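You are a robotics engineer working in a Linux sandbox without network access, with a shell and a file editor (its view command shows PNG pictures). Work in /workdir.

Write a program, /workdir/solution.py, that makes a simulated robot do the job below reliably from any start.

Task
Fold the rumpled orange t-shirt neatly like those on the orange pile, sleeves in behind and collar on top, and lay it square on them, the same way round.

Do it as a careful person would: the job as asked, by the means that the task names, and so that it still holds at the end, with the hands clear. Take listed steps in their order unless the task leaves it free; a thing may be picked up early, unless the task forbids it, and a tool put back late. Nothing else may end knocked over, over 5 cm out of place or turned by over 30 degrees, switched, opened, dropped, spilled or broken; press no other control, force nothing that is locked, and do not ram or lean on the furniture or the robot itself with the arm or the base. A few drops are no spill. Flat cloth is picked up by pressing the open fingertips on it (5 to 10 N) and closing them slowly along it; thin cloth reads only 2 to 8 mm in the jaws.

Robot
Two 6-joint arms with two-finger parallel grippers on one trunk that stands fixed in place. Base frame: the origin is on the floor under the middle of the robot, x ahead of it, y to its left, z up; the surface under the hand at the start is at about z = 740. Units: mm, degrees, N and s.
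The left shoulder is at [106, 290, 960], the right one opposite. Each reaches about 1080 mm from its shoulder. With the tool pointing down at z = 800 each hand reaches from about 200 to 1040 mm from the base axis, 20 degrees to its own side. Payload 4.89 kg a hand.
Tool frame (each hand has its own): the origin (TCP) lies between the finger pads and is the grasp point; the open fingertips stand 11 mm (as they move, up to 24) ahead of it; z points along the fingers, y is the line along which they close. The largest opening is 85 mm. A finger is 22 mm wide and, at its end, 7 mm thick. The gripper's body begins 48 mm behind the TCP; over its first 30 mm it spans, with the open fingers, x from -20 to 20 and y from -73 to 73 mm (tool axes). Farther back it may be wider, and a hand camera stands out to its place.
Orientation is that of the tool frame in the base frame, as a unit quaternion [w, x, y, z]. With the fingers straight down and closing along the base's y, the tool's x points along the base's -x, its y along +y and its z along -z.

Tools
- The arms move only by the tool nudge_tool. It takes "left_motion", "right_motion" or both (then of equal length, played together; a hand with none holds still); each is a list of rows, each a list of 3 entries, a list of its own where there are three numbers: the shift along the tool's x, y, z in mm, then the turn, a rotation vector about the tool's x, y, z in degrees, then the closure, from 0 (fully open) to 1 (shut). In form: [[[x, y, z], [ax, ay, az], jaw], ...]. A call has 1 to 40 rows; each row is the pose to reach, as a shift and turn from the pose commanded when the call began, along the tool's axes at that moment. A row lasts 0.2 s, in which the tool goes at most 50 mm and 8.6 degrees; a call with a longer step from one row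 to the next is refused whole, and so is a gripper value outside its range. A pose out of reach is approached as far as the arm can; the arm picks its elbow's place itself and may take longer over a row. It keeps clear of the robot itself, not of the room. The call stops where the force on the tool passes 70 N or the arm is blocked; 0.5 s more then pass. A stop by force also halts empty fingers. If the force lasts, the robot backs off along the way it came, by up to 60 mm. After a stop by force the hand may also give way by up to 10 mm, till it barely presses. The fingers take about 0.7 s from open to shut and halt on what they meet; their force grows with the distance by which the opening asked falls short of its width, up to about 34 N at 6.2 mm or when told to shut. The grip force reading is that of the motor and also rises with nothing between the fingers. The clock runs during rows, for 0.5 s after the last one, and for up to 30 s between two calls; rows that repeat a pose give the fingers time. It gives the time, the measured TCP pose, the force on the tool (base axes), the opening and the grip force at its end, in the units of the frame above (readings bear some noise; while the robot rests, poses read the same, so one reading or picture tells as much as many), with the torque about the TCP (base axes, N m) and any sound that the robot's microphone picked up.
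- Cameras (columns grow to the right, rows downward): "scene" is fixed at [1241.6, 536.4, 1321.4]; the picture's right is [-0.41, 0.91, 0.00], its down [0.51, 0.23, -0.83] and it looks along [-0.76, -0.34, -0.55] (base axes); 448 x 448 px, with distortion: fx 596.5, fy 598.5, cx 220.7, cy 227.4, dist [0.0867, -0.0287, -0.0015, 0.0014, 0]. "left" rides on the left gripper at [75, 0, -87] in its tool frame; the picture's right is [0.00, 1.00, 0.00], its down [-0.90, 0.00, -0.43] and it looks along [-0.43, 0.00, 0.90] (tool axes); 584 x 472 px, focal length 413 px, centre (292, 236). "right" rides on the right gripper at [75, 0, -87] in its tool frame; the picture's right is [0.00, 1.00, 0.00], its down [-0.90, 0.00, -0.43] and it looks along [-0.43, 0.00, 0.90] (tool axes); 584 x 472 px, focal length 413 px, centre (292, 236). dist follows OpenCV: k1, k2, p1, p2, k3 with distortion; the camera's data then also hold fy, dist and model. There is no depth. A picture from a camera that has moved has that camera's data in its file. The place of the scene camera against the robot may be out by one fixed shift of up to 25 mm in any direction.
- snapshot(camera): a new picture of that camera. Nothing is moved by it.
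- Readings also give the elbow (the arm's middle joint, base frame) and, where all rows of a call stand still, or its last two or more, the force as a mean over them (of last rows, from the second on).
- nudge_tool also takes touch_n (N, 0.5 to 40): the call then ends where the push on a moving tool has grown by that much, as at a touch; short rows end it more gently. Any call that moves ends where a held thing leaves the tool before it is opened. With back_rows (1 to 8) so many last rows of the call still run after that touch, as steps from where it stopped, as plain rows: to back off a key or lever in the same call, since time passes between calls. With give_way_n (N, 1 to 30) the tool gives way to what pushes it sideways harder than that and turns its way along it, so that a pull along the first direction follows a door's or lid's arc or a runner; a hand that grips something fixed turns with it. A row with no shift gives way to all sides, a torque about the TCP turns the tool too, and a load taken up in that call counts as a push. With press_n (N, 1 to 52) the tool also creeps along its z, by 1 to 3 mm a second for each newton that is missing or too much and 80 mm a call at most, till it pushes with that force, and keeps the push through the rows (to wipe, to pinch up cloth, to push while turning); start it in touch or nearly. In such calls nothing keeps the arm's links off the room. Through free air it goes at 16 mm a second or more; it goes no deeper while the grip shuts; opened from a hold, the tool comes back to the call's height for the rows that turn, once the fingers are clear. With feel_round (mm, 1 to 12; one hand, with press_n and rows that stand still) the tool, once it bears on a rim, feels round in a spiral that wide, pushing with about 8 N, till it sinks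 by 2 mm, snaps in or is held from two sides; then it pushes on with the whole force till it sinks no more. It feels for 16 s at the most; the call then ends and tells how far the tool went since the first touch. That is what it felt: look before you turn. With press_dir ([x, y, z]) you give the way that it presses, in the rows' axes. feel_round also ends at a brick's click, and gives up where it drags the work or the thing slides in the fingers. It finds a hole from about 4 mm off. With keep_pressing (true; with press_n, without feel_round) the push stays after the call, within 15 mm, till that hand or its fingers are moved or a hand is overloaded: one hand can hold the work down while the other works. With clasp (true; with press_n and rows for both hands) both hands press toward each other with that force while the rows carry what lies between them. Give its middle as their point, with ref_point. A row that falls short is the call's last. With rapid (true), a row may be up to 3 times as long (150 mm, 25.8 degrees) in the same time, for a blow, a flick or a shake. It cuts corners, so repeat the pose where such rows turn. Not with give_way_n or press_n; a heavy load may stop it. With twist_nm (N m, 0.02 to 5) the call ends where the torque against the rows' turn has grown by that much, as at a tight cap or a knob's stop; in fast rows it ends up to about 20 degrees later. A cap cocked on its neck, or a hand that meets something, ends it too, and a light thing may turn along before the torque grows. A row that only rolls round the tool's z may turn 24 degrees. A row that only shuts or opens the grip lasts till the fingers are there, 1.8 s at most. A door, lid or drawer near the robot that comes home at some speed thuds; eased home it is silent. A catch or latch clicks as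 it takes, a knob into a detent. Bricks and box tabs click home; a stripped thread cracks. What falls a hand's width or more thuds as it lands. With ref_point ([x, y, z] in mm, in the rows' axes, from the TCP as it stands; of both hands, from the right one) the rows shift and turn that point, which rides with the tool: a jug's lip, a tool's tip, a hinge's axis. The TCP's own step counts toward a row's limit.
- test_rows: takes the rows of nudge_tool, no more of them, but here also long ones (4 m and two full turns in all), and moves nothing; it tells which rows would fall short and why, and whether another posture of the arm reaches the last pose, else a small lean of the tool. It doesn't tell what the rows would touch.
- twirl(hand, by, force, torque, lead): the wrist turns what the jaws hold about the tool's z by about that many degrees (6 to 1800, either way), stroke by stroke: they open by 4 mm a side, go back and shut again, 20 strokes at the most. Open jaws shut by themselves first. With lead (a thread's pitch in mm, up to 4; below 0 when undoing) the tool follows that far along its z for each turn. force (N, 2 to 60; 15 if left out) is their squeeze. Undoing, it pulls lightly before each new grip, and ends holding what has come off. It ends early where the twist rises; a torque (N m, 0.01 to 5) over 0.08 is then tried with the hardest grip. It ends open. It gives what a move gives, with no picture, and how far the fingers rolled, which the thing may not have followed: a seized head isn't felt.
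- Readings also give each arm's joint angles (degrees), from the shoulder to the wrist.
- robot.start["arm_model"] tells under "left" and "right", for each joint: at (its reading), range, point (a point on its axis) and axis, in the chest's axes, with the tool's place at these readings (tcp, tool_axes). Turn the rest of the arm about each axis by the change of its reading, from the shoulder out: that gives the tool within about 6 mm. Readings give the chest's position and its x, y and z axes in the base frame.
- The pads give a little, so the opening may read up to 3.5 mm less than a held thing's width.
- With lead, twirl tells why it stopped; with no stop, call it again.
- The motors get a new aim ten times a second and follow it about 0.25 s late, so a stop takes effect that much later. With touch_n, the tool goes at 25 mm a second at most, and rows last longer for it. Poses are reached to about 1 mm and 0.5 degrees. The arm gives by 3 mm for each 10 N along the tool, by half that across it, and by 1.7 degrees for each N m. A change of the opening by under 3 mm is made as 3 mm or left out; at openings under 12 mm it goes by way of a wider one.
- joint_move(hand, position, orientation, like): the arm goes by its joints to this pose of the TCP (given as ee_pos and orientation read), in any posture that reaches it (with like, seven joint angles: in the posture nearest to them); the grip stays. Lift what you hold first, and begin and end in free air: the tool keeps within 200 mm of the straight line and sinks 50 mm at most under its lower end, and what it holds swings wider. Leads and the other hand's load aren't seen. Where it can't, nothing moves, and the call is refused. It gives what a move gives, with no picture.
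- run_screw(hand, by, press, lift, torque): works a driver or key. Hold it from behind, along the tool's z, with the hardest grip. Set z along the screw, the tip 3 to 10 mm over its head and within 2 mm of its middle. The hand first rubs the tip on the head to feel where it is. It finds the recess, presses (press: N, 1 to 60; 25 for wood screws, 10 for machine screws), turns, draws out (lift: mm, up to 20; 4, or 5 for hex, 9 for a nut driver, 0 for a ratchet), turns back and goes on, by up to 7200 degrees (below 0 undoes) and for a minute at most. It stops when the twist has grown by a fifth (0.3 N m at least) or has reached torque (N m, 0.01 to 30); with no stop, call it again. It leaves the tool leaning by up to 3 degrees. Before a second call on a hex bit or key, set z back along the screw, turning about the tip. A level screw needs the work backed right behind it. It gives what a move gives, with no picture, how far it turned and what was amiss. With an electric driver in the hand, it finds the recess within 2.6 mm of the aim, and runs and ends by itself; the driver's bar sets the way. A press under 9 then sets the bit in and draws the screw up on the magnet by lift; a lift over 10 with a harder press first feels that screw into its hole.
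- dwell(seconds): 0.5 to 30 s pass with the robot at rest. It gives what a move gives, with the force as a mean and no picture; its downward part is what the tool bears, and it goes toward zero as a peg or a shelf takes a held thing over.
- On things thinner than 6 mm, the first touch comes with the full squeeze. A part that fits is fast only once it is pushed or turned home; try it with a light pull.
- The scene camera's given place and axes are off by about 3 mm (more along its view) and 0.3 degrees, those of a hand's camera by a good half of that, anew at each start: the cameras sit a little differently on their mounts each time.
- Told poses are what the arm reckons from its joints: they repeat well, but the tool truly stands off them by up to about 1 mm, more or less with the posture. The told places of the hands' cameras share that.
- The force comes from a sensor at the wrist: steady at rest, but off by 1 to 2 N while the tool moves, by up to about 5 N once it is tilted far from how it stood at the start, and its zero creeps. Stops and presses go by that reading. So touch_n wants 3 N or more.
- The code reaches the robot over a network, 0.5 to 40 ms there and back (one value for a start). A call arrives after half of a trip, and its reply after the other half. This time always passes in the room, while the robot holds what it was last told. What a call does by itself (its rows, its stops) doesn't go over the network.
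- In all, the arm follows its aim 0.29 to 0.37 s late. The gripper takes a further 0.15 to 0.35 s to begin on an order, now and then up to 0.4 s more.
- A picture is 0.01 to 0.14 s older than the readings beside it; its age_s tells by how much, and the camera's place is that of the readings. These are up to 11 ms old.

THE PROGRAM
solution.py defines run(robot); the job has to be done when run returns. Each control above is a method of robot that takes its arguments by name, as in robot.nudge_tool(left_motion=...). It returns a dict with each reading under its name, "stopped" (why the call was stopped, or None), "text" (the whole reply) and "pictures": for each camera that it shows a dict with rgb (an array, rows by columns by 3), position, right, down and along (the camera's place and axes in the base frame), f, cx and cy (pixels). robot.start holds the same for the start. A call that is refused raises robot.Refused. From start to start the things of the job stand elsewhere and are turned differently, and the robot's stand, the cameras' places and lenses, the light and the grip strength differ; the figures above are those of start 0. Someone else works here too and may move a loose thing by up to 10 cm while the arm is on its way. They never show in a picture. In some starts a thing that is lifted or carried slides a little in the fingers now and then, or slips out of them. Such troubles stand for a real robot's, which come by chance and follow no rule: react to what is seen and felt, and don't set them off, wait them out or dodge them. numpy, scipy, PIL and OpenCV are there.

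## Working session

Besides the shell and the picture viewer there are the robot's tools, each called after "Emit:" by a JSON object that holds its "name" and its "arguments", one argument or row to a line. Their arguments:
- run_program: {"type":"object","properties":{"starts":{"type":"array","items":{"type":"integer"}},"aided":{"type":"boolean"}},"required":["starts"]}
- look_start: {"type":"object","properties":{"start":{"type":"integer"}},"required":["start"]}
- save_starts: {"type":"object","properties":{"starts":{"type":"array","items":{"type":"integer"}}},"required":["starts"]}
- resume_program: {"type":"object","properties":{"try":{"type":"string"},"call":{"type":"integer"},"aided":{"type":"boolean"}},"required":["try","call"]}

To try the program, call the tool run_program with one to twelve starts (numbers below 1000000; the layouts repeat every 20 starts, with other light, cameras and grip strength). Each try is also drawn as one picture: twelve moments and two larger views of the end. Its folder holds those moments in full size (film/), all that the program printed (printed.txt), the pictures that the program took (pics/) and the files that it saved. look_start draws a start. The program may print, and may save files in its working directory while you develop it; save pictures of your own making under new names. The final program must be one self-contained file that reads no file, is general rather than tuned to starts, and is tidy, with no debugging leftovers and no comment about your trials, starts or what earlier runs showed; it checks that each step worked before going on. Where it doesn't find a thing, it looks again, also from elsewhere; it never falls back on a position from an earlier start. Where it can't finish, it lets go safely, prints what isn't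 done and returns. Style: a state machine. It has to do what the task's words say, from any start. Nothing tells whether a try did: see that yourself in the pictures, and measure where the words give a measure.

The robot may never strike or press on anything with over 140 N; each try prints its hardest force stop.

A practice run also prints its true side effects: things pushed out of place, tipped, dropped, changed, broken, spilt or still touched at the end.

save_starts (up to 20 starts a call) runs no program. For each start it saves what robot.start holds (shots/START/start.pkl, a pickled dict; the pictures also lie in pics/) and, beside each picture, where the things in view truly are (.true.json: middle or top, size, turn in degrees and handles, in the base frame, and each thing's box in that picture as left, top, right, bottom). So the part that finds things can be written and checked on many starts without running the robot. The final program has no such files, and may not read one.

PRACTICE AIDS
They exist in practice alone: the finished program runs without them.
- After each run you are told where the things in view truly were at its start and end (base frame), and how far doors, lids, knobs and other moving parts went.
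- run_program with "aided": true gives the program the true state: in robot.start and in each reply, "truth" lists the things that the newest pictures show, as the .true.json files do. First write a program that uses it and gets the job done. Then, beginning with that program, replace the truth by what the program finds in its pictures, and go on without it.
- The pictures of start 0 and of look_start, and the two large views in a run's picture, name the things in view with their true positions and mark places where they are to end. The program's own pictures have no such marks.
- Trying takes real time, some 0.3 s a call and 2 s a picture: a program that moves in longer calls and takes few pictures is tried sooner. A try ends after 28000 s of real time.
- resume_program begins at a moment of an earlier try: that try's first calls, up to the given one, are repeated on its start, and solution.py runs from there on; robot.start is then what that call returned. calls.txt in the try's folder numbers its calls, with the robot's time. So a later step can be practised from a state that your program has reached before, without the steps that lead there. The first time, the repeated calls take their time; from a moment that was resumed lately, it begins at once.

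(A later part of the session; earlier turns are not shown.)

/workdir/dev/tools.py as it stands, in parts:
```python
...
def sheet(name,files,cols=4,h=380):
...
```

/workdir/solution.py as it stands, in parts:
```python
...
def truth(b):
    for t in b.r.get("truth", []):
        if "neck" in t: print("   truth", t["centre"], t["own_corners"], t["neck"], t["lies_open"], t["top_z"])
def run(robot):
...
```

View /workdir/pics/s.png

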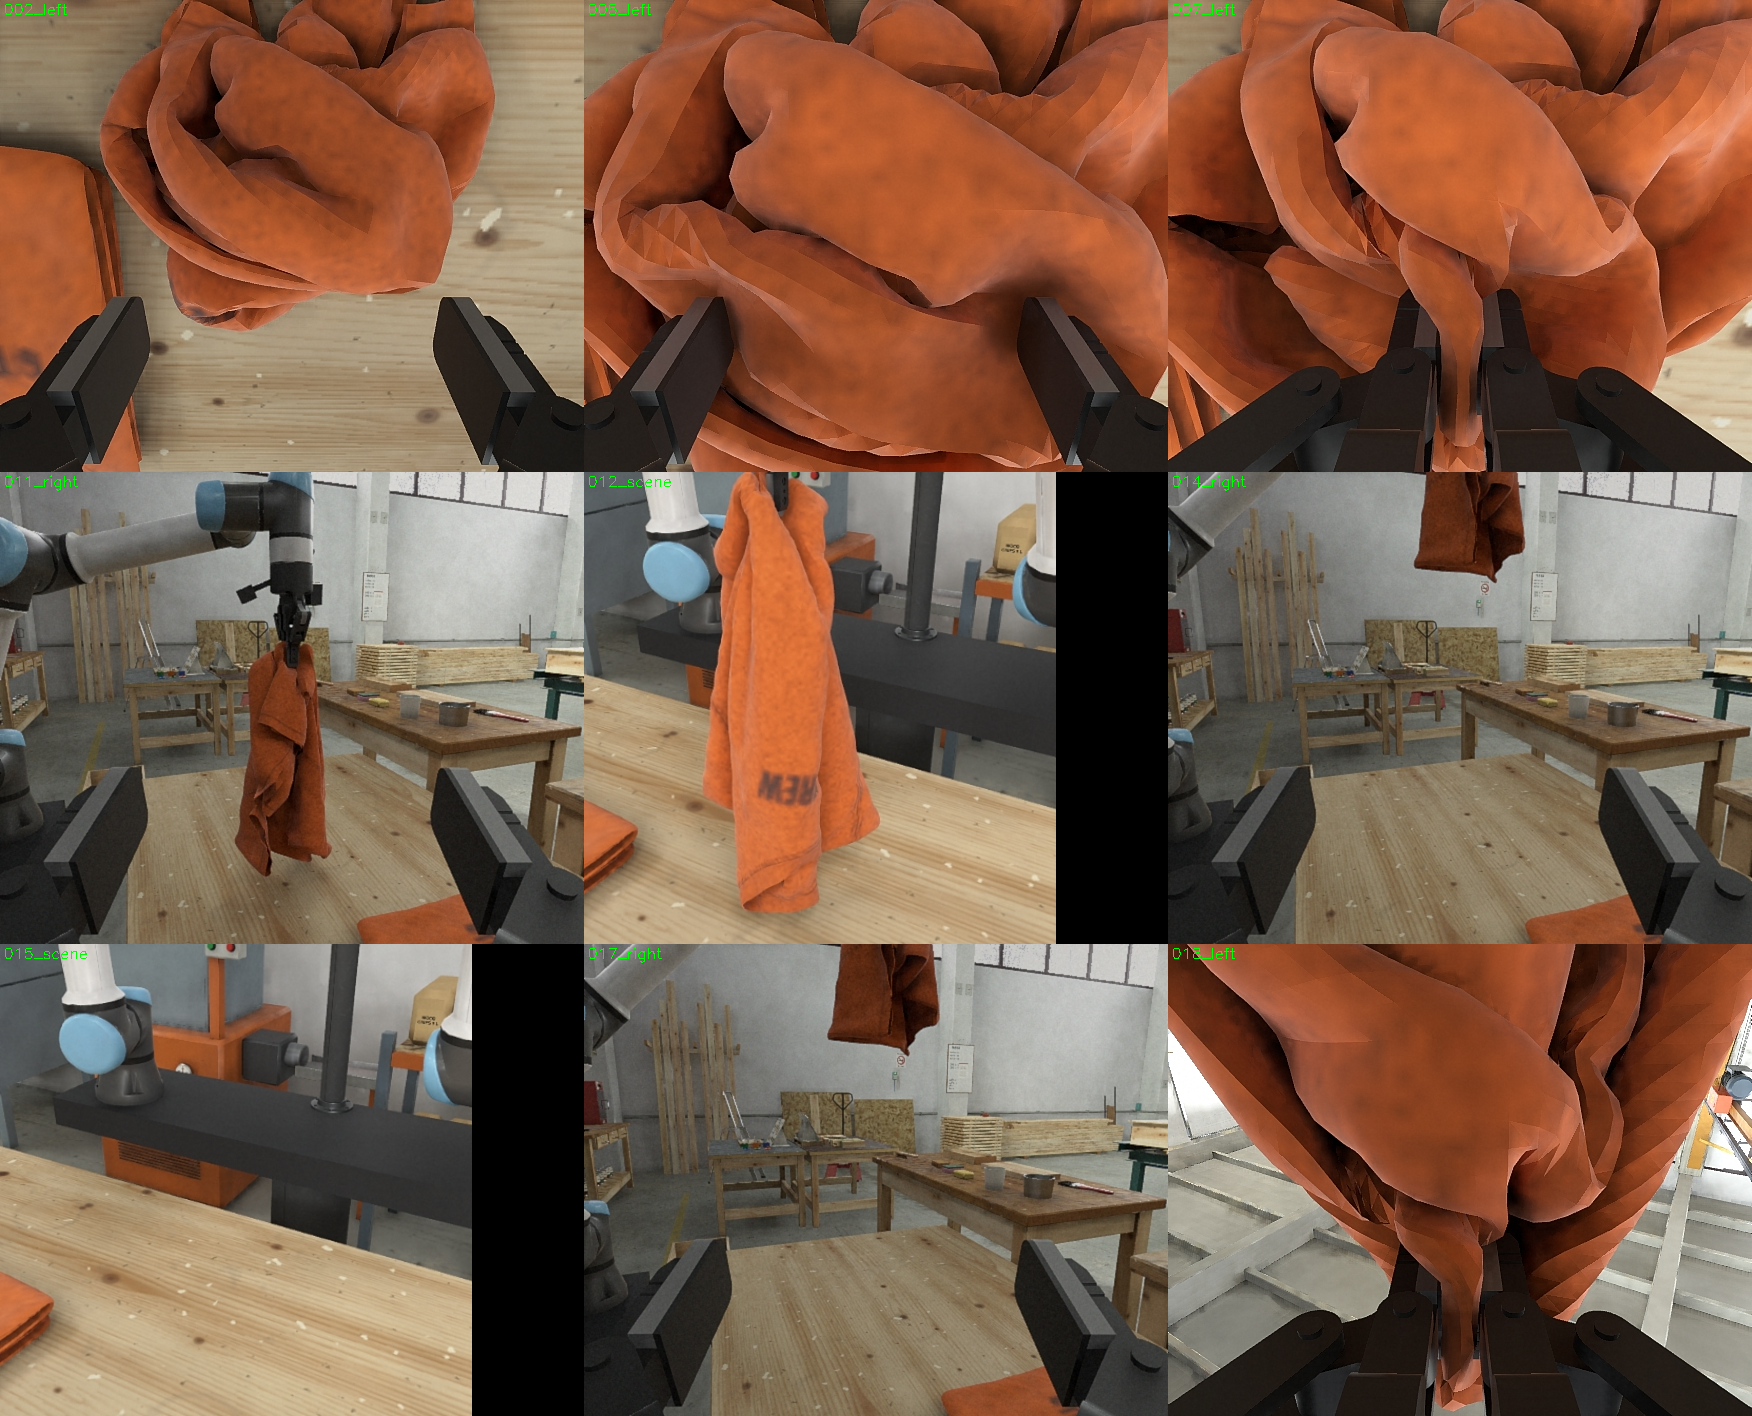

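```bash
cd /workdir; cat > dev/lib1.py <<'EOF'
import time, pickle, os
import numpy as np, cv2
from scipy.spatial.transform import Rotation as Rot

HANDS = ("left", "right")
OTHER = {"left": "right", "right": "left"}
SIDE = {"left": 1.0, "right": -1.0}
DOWN = np.array([[-1.0, 0, 0], [0, 1, 0], [0, 0, -1]])
UP = np.array([0, 0, 1.0])
TZ = 740.0

def rz(a): return Rot.from_euler("z", a, degrees=True).as_matrix()
def ry(a): return Rot.from_euler("y", a, degrees=True).as_matrix()
def rx(a): return Rot.from_euler("x", a, degrees=True).as_matrix()
def q2m(q): return Rot.from_quat([q[1], q[2], q[3], q[0]]).as_matrix()
def unit(v):
    v = np.asarray(v, float); return v / np.linalg.norm(v)
def frame(z, x):
    z = unit(z); x = np.asarray(x, float); x = unit(x - (x @ z) * z)
    return np.column_stack([x, np.cross(z, x), z])
def at(xy, z): return np.array([xy[0], xy[1], z], float)
CAM_P = np.array([75.0, 0, -87]); CAM_A = unit([-0.43, 0, 0.903])
def cam_pose(eye, target, up=(0, 0, 1)):
    Rc = frame(np.asarray(target, float) - eye, up)
    R = Rc @ frame(CAM_A, [1, 0, 0]).T
    return np.asarray(eye, float) - R @ CAM_P, R

def ik(hand, p, R):
    M = np.diag([1, SIDE[hand], 1.0]); p = M @ np.asarray(p, float); R = M @ R @ M
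    z = R[:, 2]; W = p - 242 * z - np.array([60, 420, 960.])
    rho = np.hypot(W[0], W[1])
    if rho < 150: return None, 9999
    psi = np.arctan2(W[1], W[0]) + np.arcsin(134 / rho)
    l = np.array([-np.sin(psi), np.cos(psi), 0]); r = np.array([np.cos(psi), np.sin(psi), 0])
    a = unit(np.cross(z, l))
    P = W - 100 * a; u, v = P @ r, P[2]; d = np.hypot(u, v)
    if d > 816.9: return None, d
    q3 = np.arccos((d * d - 425**2 - 392**2) / (2 * 425 * 392))
    q2 = np.arctan2(u, v) - np.arctan2(392 * np.sin(q3), 425 + 392 * np.cos(q3))
    q4 = q2 + q3 + np.arctan2(a[2], a @ r)
    e = -R[:, 0]
    return np.degrees([-psi, q2, q3, q4, np.arccos(-z @ l), np.arctan2(np.cross(a, e) @ (-z), a @ e)]), d
def radial(hand, p): return unit([p[0] - 60, p[1] - 420 * SIDE[hand], 0])
def tilted(hand, p, yaw, t):
    return Rot.from_rotvec(np.cross(radial(hand, p), UP) * t, degrees=True).as_matrix() @ rz(yaw) @ DOWN
def reach(hand, p, yaw=0.0, t0=0):
    best = None
    for t in range(t0, 111, 3):
        R = tilted(hand, p, yaw, t); d = ik(hand, p, R)[1]
        if d < 800: return R
        if best is None or d < best[0]: best = (d, R)
    print("   out of reach", hand, np.round(p), round(best[0]))
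    return best[1]
def wrap(a, m=180): return (a + m / 2) % m - m / 2
def tip(w): return 24.0 - 57 * (1 - np.sqrt(1 - (max(w / 2 - 6, 0) / 57) ** 2))

class Bot:
    def __init__(s, robot):
        s.robot = robot
        s.r = dict(robot.start)
        s.jaw = {h: (0.0 if s.r[h + "_width"] > 80 else 1.0 if s.r[h+"_width"] < 15 else 1 - s.r[h+"_width"]/85) for h in HANDS}
        s.cmd = {h: (s.pos(h), s.rot(h)) for h in HANDS}
        s.t0 = time.time(); s.calls = 0
    def take(s, r):
        s.r.update(r); s.calls += 1
        for k in r:
            if "out of reach" in k or "short" in k: print("   !", k, r[k])
        return r
    def pos(s, h): return np.array(s.r[h + "_ee_pos"], float)
    def rot(s, h): return q2m(s.r[h + "_orientation"])
    def force(s, h): return np.array(s.r[h + "_ft_force"], float)
    def say(s, tag):
        print(f"#{s.calls} [{s.r['clock']:.1f}s {time.time()-s.t0:.0f}r] {tag}", s.r['stopped'] or "", *[f"{h[0]}:{s.pos(h).round(0).astype(int).tolist()} F{s.force(h).round(1).tolist()} w{s.r[h+'_width']}" for h in HANDS], flush=True)
    def play(s, poses, **kw):
        n = len(next(iter(poses.values())))
        for a in range(0, n, 40):
            args = {}
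            for h, L in poses.items():
                p0, R0 = s.cmd[h]
                args[h + "_motion"] = [[(R0.T @ (np.array(p) - p0)).tolist(), Rot.from_matrix(R0.T @ R).as_rotvec(degrees=True).tolist(), float(j)] for p, R, j in L[a:a + 40]]
            r = s.take(s.robot.nudge_tool(**args, **kw))
            for h, L in poses.items():
                p, R, s.jaw[h] = L[a:a + 40][-1]
                s.cmd[h] = (np.array(p, float), R)
                if r["stopped"] or "press_n" in kw or any(k.startswith(h + " hand") for k in r) or np.linalg.norm(s.pos(h) - p) > 12:
                    s.cmd[h] = (s.pos(h), s.rot(h))
            if r["stopped"]: break
        return r
    def go(s, left=None, right=None, speed=450, acc=1200, hold=0, **kw):
        way = {h: (w if isinstance(w, list) else [w]) for h, w in (("left", left), ("right", right)) if w is not None}
        keys = {h: [s.cmd[h] + (s.jaw[h],)] for h in way}
        for h in way:
            for w in way[h]:
                w = tuple(w) + (None,) * 2
                keys[h].append(tuple(c if v is None else (np.array(v, float) if k < 2 else v) for k, (c, v) in enumerate(zip(keys[h][-1], w))))
        m = len(next(iter(keys.values())))
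        seg = [max(max(np.linalg.norm(K[i + 1][0] - K[i][0]), 5.9 * np.degrees(Rot.from_matrix(K[i][1].T @ K[i + 1][1]).magnitude()), 1e-3) for K in keys.values()) for i in range(m - 1)]
        S = np.r_[0, np.cumsum(seg)]; L = S[-1]
        v = min(speed, np.sqrt(L * acc)); T = L / v + v / acc; n = max(1, int(np.ceil(T / 0.2)))
        t = np.arange(1, n + 1) / n * T; ta = v / acc
        d = np.where(t < ta, acc * t * t / 2, np.where(t > T - ta, L - acc * (T - t) ** 2 / 2, v * (t - ta / 2)))
        poses = {h: [] for h in way}
        for x in d:
            i = int(np.clip(np.searchsorted(S, x) - 1, 0, m - 2)); f = min(1.0, (x - S[i]) / seg[i])
            for h, K in keys.items():
                a, b = K[i], K[i + 1]
                poses[h].append((a[0] + f * (b[0] - a[0]), a[1] @ Rot.from_rotvec(Rot.from_matrix(a[1].T @ b[1]).as_rotvec() * f).as_matrix(), a[2] + f * (b[2] - a[2])))
        for h in way: poses[h] += [poses[h][-1]] * hold
        if np.max(np.diff(np.r_[0, d])) > 49.5: kw["rapid"] = True
        return s.play(poses, **kw)
    def grip(s, **jaws):
        return s.play({h: [s.cmd[h] + (j,)] for h, j in jaws.items()})
    def snap(s, cam):
        return s.take(s.robot.snapshot(camera=cam))["pictures"][cam]
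    def shirt(s):
        for t in s.r.get("truth", []):
            if "neck" in t: return t
    def truth(s):
        t = s.shirt()
        if t: print("   truth", *[np.array(t[k]).astype(int).tolist() for k in ("centre", "own_corners", "neck")], t["lies_open"], t["top_z"])
    def pinch(s, spots, w=45, n=7, rows=6, z=TZ):
        """spots: hand -> (xy, yaw)"""
        j = 1 - w / 85
        R = {h: reach(h, at(xy, z + 24), yaw) for h, (xy, yaw) in spots.items()}
        P = {h: at(xy, z + 3) - R[h][:, 2] * tip(w) for h, (xy, yaw) in spots.items()}
        s.go(**{h: [(P[h] + 110 * UP, reach(h, P[h] + 110 * UP, spots[h][1]), j), (P[h] + 20 * UP, R[h], j), (P[h],)] for h in spots}); s.say("down")
        s.play({h: [s.cmd[h] + (j,)] * 3 + [s.cmd[h] + (j + (1 - j) * (k + 1) / rows,) for k in range(rows)] for h in spots}, press_n=n); s.say("pinch")
    def survey(s, yc, xc=430):
        s.go(left=([xc, yc + 250, 1380], reach("left", [xc, yc + 250, 1380]), 1), right=([xc, min(yc - 250, 50), 1300], reach("right", [xc, min(yc - 250, 50), 1300]), 1))
        s.snap("left"); s.snap("right")
EOF
cat > dev/e2.py <<'EOF'
def spread(b, mid, d0, yaw, t0=0, lim=2.5):
    def put(d):
        return {h: (mid + [0, SIDE[h] * d / 2, 0], R[h]) for h in HANDS}
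    R = {h: reach(h, mid + [0, SIDE[h] * 300, 0], yaw[h], t0) for h in HANDS}
    b.go(**put(d0), speed=350, hold=2); b.say("lifted"); b.truth()
    f0 = b.force("right")[1] - b.force("left")[1]
    d = d0
    while d < 1100:
        d += 40
        b.go(**put(d))
        f = (b.force("right")[1] - b.force("left")[1] - f0) / 2
        print("   d", d, "tension", round(f, 1), b.r["left_width"], b.r["right_width"])
        if f > lim: break
    b.truth(); b.snap("scene")
    return d

def run(robot):
    b = Bot(robot)
    c = b.shirt()["centre"]
    lane = {665: 0, 548: 1, 549: 2, 614: 3, 628: 4, 719: 5}[int(c[0])]
    xe = [310, 210, 210, 260, 260, 360][lane]
    oc = np.array(b.shirt()["own_corners"])[:, :2]
    def spot(i, inset=18):
        u = unit(np.array(c[:2]) - oc[i])
        return oc[i] + inset * u, wrap(np.degrees(np.arctan2(u[1], u[0])))
    if lane < 3:
        i, k = [(0, 2), (3, 2), (0, 2)][lane]
        b.go(left=(at(spot(i)[0], 950), DOWN))
        b.pinch({"left": spot(i)}, w=[45, 45, 70][lane]); b.snap("left")
        b.go(left=[(b.pos("left") + [0, 30, 60],), (b.pos("left") + [0, 150, 120],)]); b.say("aside")
        oc = np.array(b.shirt()["own_corners"])[:, :2]
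        b.go(right=(at(spot(k)[0], 950), DOWN))
        b.pinch({"right": spot(k)}, w=[45, 45, 70][lane]); b.snap("right")
        b.go(left=(at(b.pos("left"), 1000),), right=(at(b.pos("right"), 1000),))
        yaw = {"left": spot(i)[1], "right": spot(k)[1]}
        d0 = 520
    else:
        i = [0, 0, 3][lane - 3]
        b.go(left=(at(spot(i)[0], 950), DOWN), right=([450, -400, 1100], DOWN))
        b.pinch({"left": spot(i)}, w=[45, 30, 45][lane - 3]); b.snap("left")
        top = np.array([560, 200, 1790.])
        y = spot(i)[1]
        eye = cam_pose([400, -480, 1200], [560, 200, 1150])
        b.go(left=[(at(b.pos("left"), 1000),), ([560, 200, 1350], tilted("left", top, y, 20)), (top, reach("left", top, y))], right=[(b.pos("right"),), ((b.pos("right") + eye[0]) / 2,), eye], speed=400, hold=4); b.say("hang"); b.truth()
        b.snap("right"); b.snap("scene")
        oc = np.array(b.shirt()["own_corners"])
        k = 1 if lane == 4 else int(np.argmin(oc[:, 2]))
        for dist in (130, 0):
            g = np.array(b.shirt()["own_corners"])[k] + [0, 0, 18]
            R = tilted("right", g, 45, 50)
            b.go(right=(g - dist * R[:, 2], R, 0)); b.say("near"); b.truth(); b.snap("right")
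        b.grip(right=1); b.say("grip"); b.snap("right")
        b.go(left=([600, 450, 1500], reach("left", [600, 450, 1500], y)), right=([600, -70, 1300], reach("right", [600, -70, 1300], 45)), speed=350)
        yaw = {"left": y, "right": 45}
        d0 = 440 if lane == 4 else 760
    yc = 230.0
    d = spread(b, np.array([750, yc, 1480.]), d0, yaw)
    path = [(900, 1400), (850, 1250), (650, 1000), (450, 830), (xe + 60, 790), (xe + 40, 772)]
    if lane in (3, 5): path = [(930, 1330), (850, 1150), (650, 900), (450, 790), (xe + 40, 772)]
    b.go(**{h: [([x, yc + SIDE[h] * (d - 20) / 2, z], reach(h, [x, yc + SIDE[h] * (d - 20) / 2, z], yaw[h])) for x, z in path] for h in HANDS}, speed=300); b.say("laid")
    b.grip(left=0.3, right=0.3)
    b.go(**{h: (b.pos(h) + [-20, 0, 100],) for h in HANDS}); b.say("off")
    b.survey(yc); b.say("survey"); b.truth()
    b.take(robot.dwell(seconds=2)); b.say("dwell")
    b.go(left=([430, yc, 1400], reach("left", [430, yc, 1400])), right=([400, -400, 1200], DOWN)); b.say("moved"); b.snap("left")
EOF
cat dev/lib1.py dev/e2.py > solution.py
```

```text
(no output)
```

Emit:
{"name": "run_program", "arguments": {
  "starts": [1,6,10,13,17,19],
  "aided": true
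}}

```text
start 1: the program ran to its end; ended at 47 s after 26 calls; force stops 0; side effects: none; picture: runs/006_start1/film.png
truly, at the start (base frame, mm): orange t-shirt middle [665.0, 48.0, 781.0], its own corners (two of the hem, then the upper outer ends) [[544.0, 124.0, 742.0], [669.0, 66.0, 741.0], [562.0, -5.0, 743.0], [617.0, 142.0, 741.0]], the middle of its top edge [798.0, 5.0, 749.0], 13% lying open
truly, at the end (base frame, mm): orange t-shirt middle [418.0, 287.0, 750.0], its own corners (two of the hem, then the upper outer ends) [[340.0, 597.0, 753.0], [650.0, 269.0, 742.0], [365.0, -87.0, 741.0], [455.0, 574.0, 755.0]], the middle of its top edge [534.0, 223.0, 746.0], 38% lying open
#2 [3.6s 13r] down  l:[559, 114, 766] F[0.3, -0.1, 4.9] w46.0 r:[534, -171, 1122] F[-0.4, 0.0, 0.1] w85.3
#3 [12.2s 162r] pinch  l:[560, 114, 768] F[0.5, 1.2, 7.4] w8.0 r:[534, -171, 1122] F[-0.1, 0.2, 0.0] w85.3
#5 [13.8s 191r] aside  l:[560, 264, 887] F[-0.1, -0.5, -0.6] w6.7 r:[534, -170, 1122] F[-0.2, -0.1, 0.2] w85.3
#7 [17.0s 230r] down  l:[559, 264, 887] F[0.0, -0.5, -0.1] w6.7 r:[578, 2, 767] F[-1.2, -0.5, 5.1] w45.1
#8 [21.8s 312r] pinch  l:[559, 264, 887] F[0.1, -0.4, -0.3] w6.7 r:[578, 2, 768] F[-0.3, 1.0, 7.1] w6.3
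#11 [27.6s 411r] lifted  l:[753, 490, 1477] F[0.2, -0.5, -1.8] w4.4 r:[750, -28, 1476] F[-0.7, 1.3, -2.6] w4.0
   truth [784, 263, 1332] [[761, 503, 1460], [785, 262, 1094], [748, -29, 1453], [775, 516, 1364]] [796, 211, 1193] 0.18 1491.0
   d 560 tension -0.2 4.4 4.0
   d 600 tension 0.6 4.0 4.4
   d 640 tension 0.8 4.0 4.4
   d 680 tension 2.2 4.0 4.4
   d 720 tension 5.9 4.0 4.8
   truth [777, 267, 1399] [[761, 602, 1460], [749, 257, 1172], [749, -128, 1453], [827, 557, 1368]] [780, 214, 1284] 0.14 1492.0
#18 [37.1s 589r] laid  l:[349, 578, 773] F[2.0, -4.3, 5.5] w4.0 r:[351, -120, 772] F[0.5, 3.9, 3.8] w4.0
#20 [40.6s 653r] off  l:[328, 577, 873] F[0.7, -0.3, -0.2] w59.6 r:[331, -120, 870] F[0.2, 0.0, 0.3] w59.6
#23 [42.8s 659r] survey  l:[433, 480, 1379] F[0.5, -0.4, -0.1] w0.0 r:[430, -19, 1298] F[-0.3, -0.2, 0.5] w0.0
   truth [418, 287, 750] [[340, 597, 753], [650, 269, 742], [365, -87, 741], [455, 574, 755]] [534, 223, 746] 0.38 783.0
#24 [45.4s 662r] dwell  l:[433, 480, 1379] F[0.4, -0.3, -0.2] w0.0 r:[430, -19, 1297] F[-0.2, -0.4, 0.0] w0.0
#25 [47.4s 666r] moved  l:[433, 229, 1399] F[0.6, -0.1, -0.5] w0.0 r:[400, -400, 1198] F[0.0, 0.1, 0.9] w0.0

start 6: the program ran to its end; ended at 61 s after 36 calls; force stops 0; side effects: none; picture: runs/006_start6/film.png
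truly, at the start (base frame, mm): orange t-shirt middle [548.0, 1.0, 781.0], its own corners (two of the hem, then the upper outer ends) [[429.0, 81.0, 742.0], [553.0, 19.0, 741.0], [443.0, -49.0, 743.0], [503.0, 97.0, 741.0]], the middle of its top edge [680.0, -46.0, 749.0], 13% lying open; folded orange t-shirt middle [755.0, -335.0, 769.0], turned -103.0 degrees; folded orange t-shirt middle [768.0, -342.0, 749.0], turned -106.0 degrees
truly, at the end (base frame, mm): orange t-shirt middle [643.0, -297.0, 786.0], its own corners (two of the hem, then the upper outer ends) [[607.0, -354.0, 805.0], [420.0, -355.0, 741.0], [831.0, -276.0, 819.0], [794.0, -318.0, 780.0]], the middle of its top edge [880.0, -407.0, 781.0], 26% lying open
.8
#11 [30.7s 540r] lifted stopped in row 11 (left hand): the held thing left the tool; the commanded pose is now the measured one l:[750, 490, 1477] F[-0.7, 0.5, 1.2] w0.0 r:[752, -30, 1477] F[0.8, -0.2, -0.8] w4.4
   truth [789, -118, 1198] [[861, -62, 1228], [815, -89, 1379], [878, -40, 1008], [780, -290, 961]] [732, -301, 1012] 0.14 1499.0
   d 560 tension 0.6 0.0 4.4
   d 600 tension 0.2 0.0 4.4
   d 640 tension 0.6 0.0 4.4
   d 680 tension 0.6 0.0 4.4
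   d 720 tension 0.3 0.0 4.4
   d 760 tension 0.5 0.0 4.4
   d 800 tension 0.4 0.0 4.4
   d 840 tension 0.1 0.0 4.4
   d 880 tension 0.0 0.0 4.4
   d 920 tension 0.1 0.0 4.4
   ! left hand out of reach, approached as far as the arm can row 2 (row 2: joint 3 at its end (1 is at the shoulder); short by 11.0 mm and 0.0 degrees)
   d 960 tension -0.2 0.0 4.4
   ! left hand out of reach, approached as far as the arm can row 1 (row 1: joint 3 at its end (1 is at the shoulder); short by 8.0 mm and 0.0 degrees)
   d 1000 tension 0.4 0.0 4.4
   ! left hand out of reach, approached as far as the arm can row 1 (row 1: joint 3 at its end (1 is at the shoulder); short by 17.0 mm and 0.0 degrees)
   d 1040 tension 0.2 0.0 4.4
   ! left hand out of reach, approached as far as the arm can row 1 (row 1: joint 3 at its end (1 is at the shoulder); short by 7.0 mm and 0.0 degrees)
   d 1080 tension 0.0 0.0 4.4
   ! left hand out of reach, approached as far as the arm can row 1 (row 1: joint 3 at its end (1 is at the shoulder); short by 9.0 mm and 0.0 degrees)
   d 1120 tension 0.3 0.0 4.4
   truth [766, -260, 1171] [[822, -286, 1205], [806, -342, 1375], [833, -222, 1007], [708, -295, 877]] [804, -348, 925] 0.08 1503.0
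   ! right hand out of reach, approached as far as the arm can row 20 (row 20: the arm would meet the robot's body; short by 40.0 mm and 0.0 degrees)
#28 [50.7s 828r] laid  l:[267, 783, 788] F[-0.2, -0.8, 0.1] w0.0 r:[306, -325, 797] F[0.6, 0.0, -0.2] w4.0
#30 [53.7s 850r] off  l:[247, 783, 888] F[0.0, -1.0, 0.1] w59.6 r:[286, -326, 898] F[0.0, 0.1, -0.4] w59.2
#33 [56.2s 855r] survey  l:[433, 481, 1379] F[0.1, -0.7, -0.6] w0.0 r:[430, -20, 1299] F[-0.4, 0.2, -0.6] w0.0
   truth [643, -297, 786] [[607, -354, 805], [420, -355, 741], [831, -276, 819], [794, -318, 780]] [880, -407, 781] 0.26 836.0
#34 [58.8s 858r] dwell  l:[433, 481, 1379] F[0.5, 0.0, -0.2] w0.0 r:[430, -20, 1299] F[-0.2, 0.4, -0.6] w0.0
#35 [60.8s 862r] moved  l:[434, 231, 1399] F[-0.5, -0.5, 0.2] w0.0 r:[401, -399, 1200] F[0.0, 0.7, 0.0] w0.0

start 10: the program ran to its end; ended at 52 s after 25 calls; force stops 0; side effects: none; picture: runs/006_start10/film.png
truly, at the start (base frame, mm): orange t-shirt middle [549.0, -15.0, 781.0], its own corners (two of the hem, then the upper outer ends) [[433.0, 67.0, 742.0], [555.0, 2.0, 741.0], [444.0, -63.0, 743.0], [507.0, 81.0, 741.0]], the middle of its top edge [680.0, -67.0, 749.0], 13% lying open; folded orange t-shirt middle [701.0, -354.0, 769.0], turned -107.0 degrees; folded orange t-shirt middle [713.0, -357.0, 749.0], turned -110.0 degrees
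truly, at the end (base frame, mm): orange t-shirt middle [334.0, 275.0, 752.0], its own corners (two of the hem, then the upper outer ends) [[284.0, 583.0, 744.0], [561.0, 252.0, 743.0], [282.0, -105.0, 759.0], [359.0, 554.0, 741.0]], the middle of its top edge [461.0, 206.0, 746.0], 37% lying open
#2 [3.4s 15r] down  l:[448, 57, 761] F[0.2, -1.0, 5.2] w71.2 r:[532, -175, 1056] F[0.2, -0.7, -0.2] w85.2
#3 [13.2s 209r] pinch  l:[448, 57, 768] F[0.6, -0.1, 7.9] w7.2 r:[532, -175, 1056] F[0.4, -0.9, 0.0] w85.2
#5 [14.9s 241r] aside  l:[447, 207, 885] F[0.6, -0.4, -0.4] w6.8 r:[532, -174, 1056] F[-0.1, -0.6, -0.2] w85.2
#7 [18.2s 283r] down  l:[448, 208, 885] F[0.7, -0.6, -0.3] w6.8 r:[460, -57, 762] F[-1.3, -0.9, 5.9] w71.2
#8 [27.0s 416r] pinch  l:[448, 207, 885] F[0.4, -1.1, -0.1] w6.8 r:[459, -58, 769] F[-0.3, -1.4, 7.1] w6.4
#11 [32.6s 530r] lifted  l:[752, 494, 1474] F[0.8, -0.4, -1.9] w6.4 r:[757, -34, 1474] F[-0.7, -0.5, -0.8] w4.8
   truth [779, 262, 1345] [[759, 511, 1456], [755, 264, 1110], [758, -35, 1464], [755, 494, 1391]] [805, 206, 1207] 0.19 1494.0
   d 560 tension 1.0 6.4 4.8
   d 600 tension 1.0 6.4 4.8
   d 640 tension 2.2 6.4 4.8
   d 680 tension 5.4 6.4 4.8
   truth [771, 266, 1401] [[759, 589, 1456], [760, 253, 1171], [757, -113, 1464], [771, 557, 1384]] [782, 210, 1275] 0.15 1496.0
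   ! left hand out of reach, approached as far as the arm can row 20 (row 20: the arm would meet the robot's body; short by 24.0 mm and 0.0 degrees)
#17 [41.5s 701r] laid  l:[285, 557, 789] F[0.8, -2.8, 0.3] w6.4 r:[268, -98, 787] F[0.1, 2.5, 0.2] w4.8
#19 [45.3s 733r] off  l:[269, 561, 890] F[0.4, 0.0, 0.3] w59.6 r:[246, -99, 886] F[-0.3, -0.3, -0.3] w59.2
#22 [47.6s 739r] survey  l:[434, 483, 1379] F[0.0, 0.5, 0.4] w0.0 r:[432, -19, 1298] F[0.0, -0.3, -0.4] w0.0
   truth [334, 275, 752] [[284, 583, 744], [561, 252, 743], [282, -105, 759], [359, 554, 741]] [461, 206, 746] 0.37 783.0
#23 [50.2s 742r] dwell  l:[435, 483, 1380] F[0.0, -0.1, 0.2] w0.0 r:[432, -18, 1298] F[-0.3, -0.4, -0.7] w0.0
#24 [52.2s 747r] moved  l:[435, 232, 1400] F[0.3, 0.2, 0.4] w0.0 r:[401, -398, 1200] F[0.0, 0.5, -0.2] w0.0

start 13: the program ran to its end; ended at 44 s after 26 calls; force stops 0; side effects: none; picture: runs/006_start13/film.png
truly, at the start (base frame, mm): orange t-shirt middle [614.0, -75.0, 781.0], its own corners (two of the hem, then the upper outer ends) [[501.0, 12.0, 742.0], [621.0, -58.0, 741.0], [507.0, -119.0, 743.0], [576.0, 22.0, 741.0]], the middle of its top edge [743.0, -132.0, 749.0], 13% lying open; folded orange t-shirt middle [592.0, -372.0, 769.0], turned -95.0 degrees; folded orange t-shirt middle [608.0, -386.0, 749.0], turned -97.0 degrees
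truly, at the end (base frame, mm): orange t-shirt middle [341.0, 340.0, 758.0], its own corners (two of the hem, then the upper outer ends) [[281.0, 633.0, 742.0], [320.0, 236.0, 741.0], [291.0, -14.0, 757.0], [377.0, 567.0, 741.0]], the middle of its top edge [329.0, 245.0, 742.0], 24% lying open
#2 [3.7s 14r] down  l:[516, 1, 766] F[-0.6, -0.4, 4.7] w45.1 r:[450, -400, 1100] F[0.2, 0.3, 0.1] w85.2
#3 [7.3s 81r] pinch  l:[516, 1, 768] F[-0.1, 0.8, 7.8] w5.2 r:[450, -400, 1100] F[0.1, 0.2, 0.0] w85.2
#5 [12.8s 177r] hang  l:[565, 197, 1787] F[-3.9, 2.3, -8.8] w4.8 r:[425, -374, 1162] F[1.8, -0.7, -8.1] w85.2
   truth [607, 184, 1507] [[582, 194, 1772], [558, 159, 1401], [629, 259, 1117], [568, 149, 1715]] [585, 179, 1400] 0.06 1812.0
#8 [16.4s 220r] near  l:[564, 197, 1787] F[-3.9, 2.4, -8.6] w4.8 r:[564, 181, 1218] F[0.0, 0.7, -3.3] w85.2
   truth [604, 182, 1507] [[582, 194, 1772], [553, 157, 1402], [621, 252, 1116], [566, 149, 1715]] [580, 178, 1401] 0.06 1812.0
#10 [17.9s 239r] near  l:[564, 197, 1787] F[-4.0, 2.4, -8.4] w4.8 r:[621, 252, 1133] F[-0.1, 1.0, -3.2] w85.2
   truth [608, 188, 1507] [[582, 194, 1772], [558, 163, 1401], [633, 269, 1118], [567, 149, 1715]] [588, 186, 1400] 0.06 1812.0
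#12 [23.6s 303r] grip  l:[564, 197, 1787] F[-3.8, 2.8, -8.5] w4.8 r:[621, 252, 1134] F[-0.5, 1.0, -3.4] w1.9
#15 [28.3s 375r] lifted  l:[754, 607, 1478] F[-0.6, -3.4, -2.6] w4.8 r:[750, -148, 1480] F[0.1, 6.4, -2.4] w2.9
   truth [780, 297, 1430] [[757, 619, 1458], [730, 193, 1430], [778, -99, 1465], [724, 551, 1420]] [733, 207, 1423] 0.22 1488.0
   d 800 tension 3.6 5.2 2.9
   truth [781, 298, 1439] [[757, 637, 1457], [724, 206, 1431], [777, -115, 1467], [749, 559, 1384]] [726, 219, 1428] 0.2 1491.0
#18 [34.2s 475r] laid  l:[300, 620, 773] F[1.0, -5.9, 1.7] w4.8 r:[300, -159, 773] F[0.6, 5.8, -0.3] w2.4
#20 [37.7s 545r] off  l:[280, 620, 873] F[0.3, 0.1, 0.1] w59.5 r:[280, -159, 874] F[-0.2, 0.0, -0.4] w60.0
#23 [39.9s 555r] survey  l:[432, 478, 1378] F[-0.1, -0.6, -0.7] w0.0 r:[430, -20, 1300] F[-0.4, -0.2, -0.3] w0.0
   truth [341, 340, 758] [[281, 633, 742], [320, 236, 741], [291, -14, 757], [377, 567, 741]] [329, 245, 742] 0.24 804.0
#24 [42.5s 558r] dwell  l:[433, 478, 1378] F[-0.4, -0.7, -0.1] w0.0 r:[430, -20, 1300] F[-0.5, -0.3, -0.4] w0.0
#25 [44.5s 562r] moved  l:[432, 228, 1398] F[-0.1, -0.2, 0.1] w0.0 r:[400, -400, 1200] F[-0.3, 0.3, -0.1] w0.0

start 17: the program ran to its end; ended at 56 s after 42 calls; force stops 0; side effects: none; picture: runs/006_start17/film.png
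truly, at the start (base frame, mm): orange t-shirt middle [628.0, -61.0, 781.0], its own corners (two of the hem, then the upper outer ends) [[521.0, 33.0, 742.0], [636.0, -45.0, 741.0], [519.0, -98.0, 743.0], [596.0, 39.0, 741.0]], the middle of its top edge [753.0, -125.0, 749.0], 13% lying open; folded orange t-shirt middle [545.0, -388.0, 769.0], turned -93.0 degrees; folded orange t-shirt middle [562.0, -400.0, 749.0], turned -96.0 degrees
truly, at the end (base frame, mm): orange t-shirt middle [400.0, -350.0, 784.0], its own corners (two of the hem, then the upper outer ends) [[580.0, -224.0, 756.0], [499.0, -353.0, 806.0], [572.0, -447.0, 781.0], [402.0, -415.0, 834.0]], the middle of its top edge [530.0, -369.0, 786.0], 23% lying open
is at the shoulder); short by 11.0 mm and 1.0 degrees)
#15 [24.3s 364r] lifted  l:[750, 449, 1481] F[0.2, -0.6, -0.3] w0.0 r:[744, 6, 1472] F[2.5, 0.2, 0.0] w7.5
   truth [748, 14, 1324] [[746, 111, 1191], [842, 81, 1241], [700, -86, 1090], [800, 15, 1298]] [737, -1, 1137] 0.09 1519.0
   d 480 tension -0.1 0.0 7.5
   d 520 tension -0.2 0.0 7.5
   d 560 tension 0.2 0.0 7.5
   d 600 tension 0.2 0.0 7.5
   d 640 tension 0.2 0.0 7.5
   d 680 tension 0.6 0.0 7.5
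   d 720 tension 0.2 0.0 7.5
   d 760 tension 0.0 0.0 7.5
   d 800 tension 0.0 0.0 7.5
   d 840 tension 0.1 0.0 7.5
   d 880 tension -0.1 0.0 7.5
   d 920 tension 0.2 0.0 7.5
   ! left hand out of reach, approached as far as the arm can row 2 (row 2: joint 3 at its end (1 is at the shoulder); short by 11.0 mm and 0.0 degrees)
   d 960 tension 0.4 0.0 7.5
   ! left hand out of reach, approached as far as the arm can row 1 (row 1: joint 3 at its end (1 is at the shoulder); short by 9.0 mm and 0.0 degrees)
   d 1000 tension 0.0 0.0 7.5
   ! left hand out of reach, approached as far as the arm can row 1 (row 1: joint 3 at its end (1 is at the shoulder); short by 12.0 mm and 1.0 degrees)
   d 1040 tension 0.2 0.0 7.5
   ! left hand out of reach, approached as far as the arm can row 1 (row 1: joint 3 at its end (1 is at the shoulder); short by 7.0 mm and 0.0 degrees)
   d 1080 tension 0.2 0.0 7.5
   ! left hand out of reach, approached as far as the arm can row 1 (row 1: joint 3 at its end (1 is at the shoulder); short by 9.0 mm and 0.0 degrees)
   d 1120 tension -0.2 0.0 7.5
   truth [756, -281, 1333] [[755, -188, 1199], [851, -217, 1251], [709, -370, 1096], [810, -281, 1309]] [754, -292, 1146] 0.09 1528.0
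   ! right hand out of reach, approached as far as the arm can row 20 (row 20: the arm would meet the robot's body; short by 15.0 mm and 0.0 degrees)
#34 [46.5s 815r] laid  l:[298, 780, 772] F[-0.3, 0.1, 0.3] w0.0 r:[312, -323, 782] F[0.5, 0.4, 2.4] w7.1
#36 [49.1s 855r] off  l:[277, 781, 873] F[0.3, 0.2, -0.7] w59.2 r:[292, -323, 881] F[0.2, 0.0, 0.2] w59.2
#39 [51.6s 866r] survey  l:[430, 479, 1380] F[0.1, 0.0, -0.4] w0.0 r:[433, -20, 1299] F[-0.2, -0.4, -0.2] w0.0
   truth [400, -350, 784] [[580, -224, 756], [499, -353, 806], [572, -447, 781], [402, -415, 834]] [530, -369, 786] 0.23 849.0
#40 [54.1s 869r] dwell  l:[430, 480, 1379] F[-0.1, 0.3, -0.5] w0.0 r:[433, -20, 1299] F[0.0, -0.2, 0.1] w0.0
#41 [56.2s 872r] moved  l:[431, 229, 1398] F[-0.7, 0.1, 0.0] w0.0 r:[403, -400, 1199] F[-0.2, 0.3, 0.1] w0.0

start 19: the program ran to its end; ended at 58 s after 34 calls; force stops 0; side effects: crew tee on the floor; picture: runs/006_start19/film.png
truly, at the start (base frame, mm): orange t-shirt middle [719.0, -8.0, 781.0], its own corners (two of the hem, then the upper outer ends) [[600.0, 72.0, 742.0], [724.0, 10.0, 741.0], [615.0, -58.0, 743.0], [674.0, 87.0, 741.0]], the middle of its top edge [851.0, -55.0, 749.0], 13% lying open; folded orange t-shirt middle [711.0, -283.0, 769.0], turned -72.0 degrees; folded orange t-shirt middle [726.0, -286.0, 749.0], turned -75.0 degrees
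truly, at the end (base frame, mm): orange t-shirt middle [373.0, 849.0, 28.0], its own corners (two of the hem, then the upper outer ends) [[388.0, 712.0, 22.0], [556.0, 764.0, 38.0], [448.0, 752.0, 1.0], [281.0, 866.0, 8.0]], the middle of its top edge [373.0, 774.0, 3.0], 20% lying open
1805.0
#10 [23.7s 393r] near  l:[565, 196, 1787] F[1.1, -5.2, 0.1] w3.6 r:[528, 195, 1295] F[1.2, 0.4, 0.1] w85.2
   truth [609, 160, 1572] [[654, 250, 1531], [534, 211, 1278], [631, 137, 1302], [602, 167, 1672]] [638, 167, 1513] 0.08 1805.0
#12 [29.3s 475r] grip  l:[565, 196, 1787] F[1.0, -5.4, 0.2] w3.6 r:[528, 195, 1295] F[1.3, 0.6, 0.1] w2.9
#15 [33.9s 610r] lifted stopped in row 8 (right hand): the held thing left the tool; the commanded pose is now the measured one l:[752, 607, 1478] F[-0.6, -1.7, -1.5] w3.6 r:[750, -150, 1479] F[1.1, 0.1, -0.7] w0.0
   truth [786, 613, 1215] [[756, 667, 1097], [795, 594, 932], [811, 594, 936], [804, 629, 1327]] [844, 646, 1169] 0.07 1471.0
   d 800 tension 0.5 3.6 0.0
   d 840 tension 0.4 3.6 0.0
   d 880 tension 0.5 3.6 0.0
   d 920 tension 0.5 3.6 0.0
   ! left hand out of reach, approached as far as the arm can row 2 (row 2: joint 3 at its end (1 is at the shoulder); short by 11.0 mm and 0.0 degrees)
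   d 960 tension 0.5 3.6 0.0
   ! left hand out of reach, approached as far as the arm can row 1 (row 1: joint 3 at its end (1 is at the shoulder); short by 8.0 mm and 0.0 degrees)
   d 1000 tension 0.2 3.6 0.0
   ! left hand out of reach, approached as far as the arm can row 1 (row 1: joint 3 at its end (1 is at the shoulder); short by 17.0 mm and 0.0 degrees)
   d 1040 tension 0.3 3.6 0.0
   ! left hand out of reach, approached as far as the arm can row 1 (row 1: joint 3 at its end (1 is at the shoulder); short by 7.0 mm and 0.0 degrees)
   d 1080 tension 1.0 3.6 0.0
   ! left hand out of reach, approached as far as the arm can row 1 (row 1: joint 3 at its end (1 is at the shoulder); short by 9.0 mm and 0.0 degrees)
   d 1120 tension 0.5 3.6 0.0
   truth [771, 712, 1211] [[764, 748, 1089], [708, 646, 920], [786, 692, 931], [789, 738, 1322]] [812, 744, 1154] 0.08 1469.0
#26 [47.8s 794r] laid  l:[401, 781, 771] F[0.0, -0.4, -1.5] w3.1 r:[401, -318, 772] F[0.0, 0.6, 0.1] w0.0
#28 [50.7s 833r] off  l:[382, 783, 869] F[0.8, 0.1, -0.7] w59.3 r:[381, -317, 872] F[-0.3, 0.2, -0.1] w60.0
#31 [53.1s 838r] survey  l:[429, 480, 1378] F[0.2, -0.3, -0.6] w0.0 r:[431, -19, 1300] F[-0.2, 0.1, -0.6] w0.0
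   truth [373, 849, 28] [[388, 712, 22], [556, 764, 38], [448, 752, 1], [281, 866, 8]] [373, 774, 3] 0.2 105.0
#32 [55.6s 841r] dwell  l:[429, 481, 1378] F[0.4, -0.1, -0.4] w0.0 r:[431, -19, 1300] F[-0.4, -0.4, -0.4] w0.0
#33 [57.6s 845r] moved  l:[429, 230, 1398] F[-0.1, -0.1, -0.2] w0.0 r:[400, -399, 1200] F[0.4, 0.8, -0.2] w0.0
```

```bash
cd /workdir/dev; python3 -c "
from tools import *
F=[]
for s in (1,10,13):
    F+=[f for f in sorted(glob.glob(f'/workdir/runs/006_start{s}/pics/*.png')) if '000_' not in f]
sheet('s',F,cols=6,h=280)"; head -20 ../runs/006_start6/printed.txt;  head -20 ../runs/006_start17/printed.txt | cut -c1-200; head -12 ../runs/006_start19/printed.txt
```

```text
#2 [4.0s 22r] down  l:[511, 80, 770] F[-2.2, 0.0, 17.0] w46.0 r:[494, -264, 1104] F[0.1, 0.2, -0.2] w85.3
#3 [11.6s 180r] pinch  l:[512, 80, 774] F[1.3, 0.5, 6.2] w6.1 r:[494, -263, 1104] F[-0.1, 0.2, 0.1] w85.3
#5 [13.3s 211r] aside  l:[511, 230, 892] F[0.0, -0.7, -0.1] w5.2 r:[494, -263, 1104] F[-0.2, -0.2, 0.3] w85.3
#7 [16.6s 258r] down  l:[511, 231, 891] F[0.3, -0.4, -0.3] w5.2 r:[462, -46, 771] F[0.9, -4.1, 15.3] w46.4
#8 [26.3s 425r] pinch  l:[511, 231, 891] F[0.0, -0.2, -0.3] w5.2 r:[461, -45, 773] F[-1.0, -0.8, 7.9] w4.8
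#11 [30.7s 540r] lifted stopped in row 11 (left hand): the held thing left the tool; the commanded pose is now the measured one l:[750, 490, 1477] F[-0.7, 0.5, 1.2] w0.0 r:[752, -30, 1477] F[0.8, -0.2, -0.8] w4.4
   truth [789, -118, 1198] [[861, -62, 1228], [815, -89, 1379], [878, -40, 1008], [780, -290, 961]] [732, -301, 1012] 0.14 1499.0
   d 560 tension 0.6 0.0 4.4
   d 600 tension 0.2 0.0 4.4
   d 640 tension 0.6 0.0 4.4
   d 680 tension 0.6 0.0 4.4
   d 720 tension 0.3 0.0 4.4
   d 760 tension 0.5 0.0 4.4
   d 800 tension 0.4 0.0 4.4
   d 840 tension 0.1 0.0 4.4
   d 880 tension 0.0 0.0 4.4
   d 920 tension 0.1 0.0 4.4
   ! left hand out of reach, approached as far as the arm can row 2 (row 2: joint 3 at its end (1 is at the shoulder); short by 11.0 mm and 0.0 degrees)
   d 960 tension -0.2 0.0 4.4
   ! left hand out of reach, approached as far as the arm can row 1 (row 1: joint 3 at its end (1 is at the shoulder); short by 8.0 mm and 0.0 degrees)
#2 [3.9s 15r] down  l:[535, 20, 769] F[-1.0, 0.5, 7.6] w30.9 r:[449, -400, 1100] F[0.0, 0.1, 0.1] w85.3
#3 [7.3s 79r] pinch  l:[535, 20, 769] F[-0.7, 0.6, 7.5] w2.7 r:[449, -400, 1100] F[0.1, 0.1, 0.1] w85.3
#5 [12.8s 165r] hang  l:[560, 198, 1788] F[2.3, 0.4, -0.6] w2.4 r:[425, -375, 1163] F[2.0, 0.9, 0.4] w85.3
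   truth [594, 171, 1365] [[584, 196, 1767], [668, 262, 1382], [534, 99, 1051], [654, 162, 1275]] [641, 230, 1107] 0.09 1805.0
#8 [16.3s 206r] near  l:[560, 199, 1788] F[2.4, 0.3, -0.4] w2.4 r:[600, 188, 1483] F[2.2, 0.4, 0.5] w85.3
   truth [600, 215, 1368] [[584, 196, 1767], [682, 277, 1390], [529, 208, 1053], [656, 212, 1277]] [662, 281, 1117] 0.08 1805.0
   ! right hand out of reach, approached as far as the arm can row 2 (row 2: joint 3 at its end (1 is at the shoulder); short by 54.0 mm and 0.0 degrees)
#10 [17.4s 220r] near  l:[560, 199, 1787] F[2.3, -0.1, -1.1] w2.4 r:[610, 198, 1473] F[2.2, 0.0, 1.2] w85.3
   truth [604, 210, 1366] [[584, 196, 1766], [685, 270, 1391], [542, 166, 1048], [657, 211, 1275]] [662, 264, 1112] 0.08 1805.0
#12 [20.0s 261r] grip  l:[560, 199, 1787] F[2.1, -0.1, -1.5] w2.4 r:[610, 198, 1473] F[2.1, 0.1, 1.3] w7.1
   ! right hand out of reach, approached as far as the arm can row 6 (row 6: joint 3 at its end (1 is at the shoulder); short by 11.0 mm and 1.0 degrees)
#15 [24.3s 364r] lifted  l:[750, 449, 1481] F[0.2, -0.6, -0.3] w0.0 r:[744, 6, 1472] F[2.5, 0.2, 0.0] w7.5
   truth [748, 14, 1324] [[746, 111, 1191], [842, 81, 1241], [700, -86, 1090], [800, 15, 1298]] [737, -1, 1137] 0.09 1519.0
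   d 480 tension -0.1 0.0 7.5
   d 520 tension -0.2 0.0 7.5
   d 560 tension 0.2 0.0 7.5
   d 600 tension 0.2 0.0 7.5
   d 640 tension 0.2 0.0 7.5
   d 680 tension 0.6 0.0 7.5
   d 720 tension 0.2 0.0 7.5
#2 [4.8s 23r] down  l:[682, 71, 771] F[-1.0, 0.8, 12.6] w45.1 r:[450, -400, 1100] F[0.2, 1.2, 0.5] w85.2
#3 [13.2s 220r] pinch  l:[682, 71, 774] F[1.3, 0.0, 7.0] w7.2 r:[450, -400, 1100] F[0.1, 1.3, 0.5] w85.2
#5 [18.6s 316r] hang  l:[565, 196, 1787] F[1.1, -3.9, -0.1] w3.6 r:[425, -374, 1162] F[1.2, 1.3, 2.9] w85.2
   truth [613, 159, 1573] [[655, 252, 1532], [533, 190, 1276], [658, 139, 1302], [604, 168, 1672]] [648, 168, 1513] 0.09 1805.0
#8 [22.2s 370r] near  l:[565, 196, 1787] F[1.1, -5.0, -0.2] w3.6 r:[473, 113, 1378] F[1.4, 0.1, 1.1] w85.2
   truth [611, 160, 1573] [[655, 252, 1532], [528, 195, 1277], [650, 142, 1302], [603, 168, 1672]] [646, 168, 1513] 0.09 1805.0
#10 [23.7s 393r] near  l:[565, 196, 1787] F[1.1, -5.2, 0.1] w3.6 r:[528, 195, 1295] F[1.2, 0.4, 0.1] w85.2
   truth [609, 160, 1572] [[654, 250, 1531], [534, 211, 1278], [631, 137, 1302], [602, 167, 1672]] [638, 167, 1513] 0.08 1805.0
#12 [29.3s 475r] grip  l:[565, 196, 1787] F[1.0, -5.4, 0.2] w3.6 r:[528, 195, 1295] F[1.3, 0.6, 0.1] w2.9
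#15 [33.9s 610r] lifted stopped in row 8 (right hand): the held thing left the tool; the commanded pose is now the measured one l:[752, 607, 1478] F[-0.6, -1.7, -1.5] w3.6 r:[750, -150, 1479] F[1.1, 0.1, -0.7] w0.0
   truth [786, 613, 1215] [[756, 667, 1097], [795, 594, 932], [811, 594, 936], [804, 629, 1327]] [844, 646, 1169] 0.07 1471.0
   d 800 tension 0.5 3.6 0.0
```

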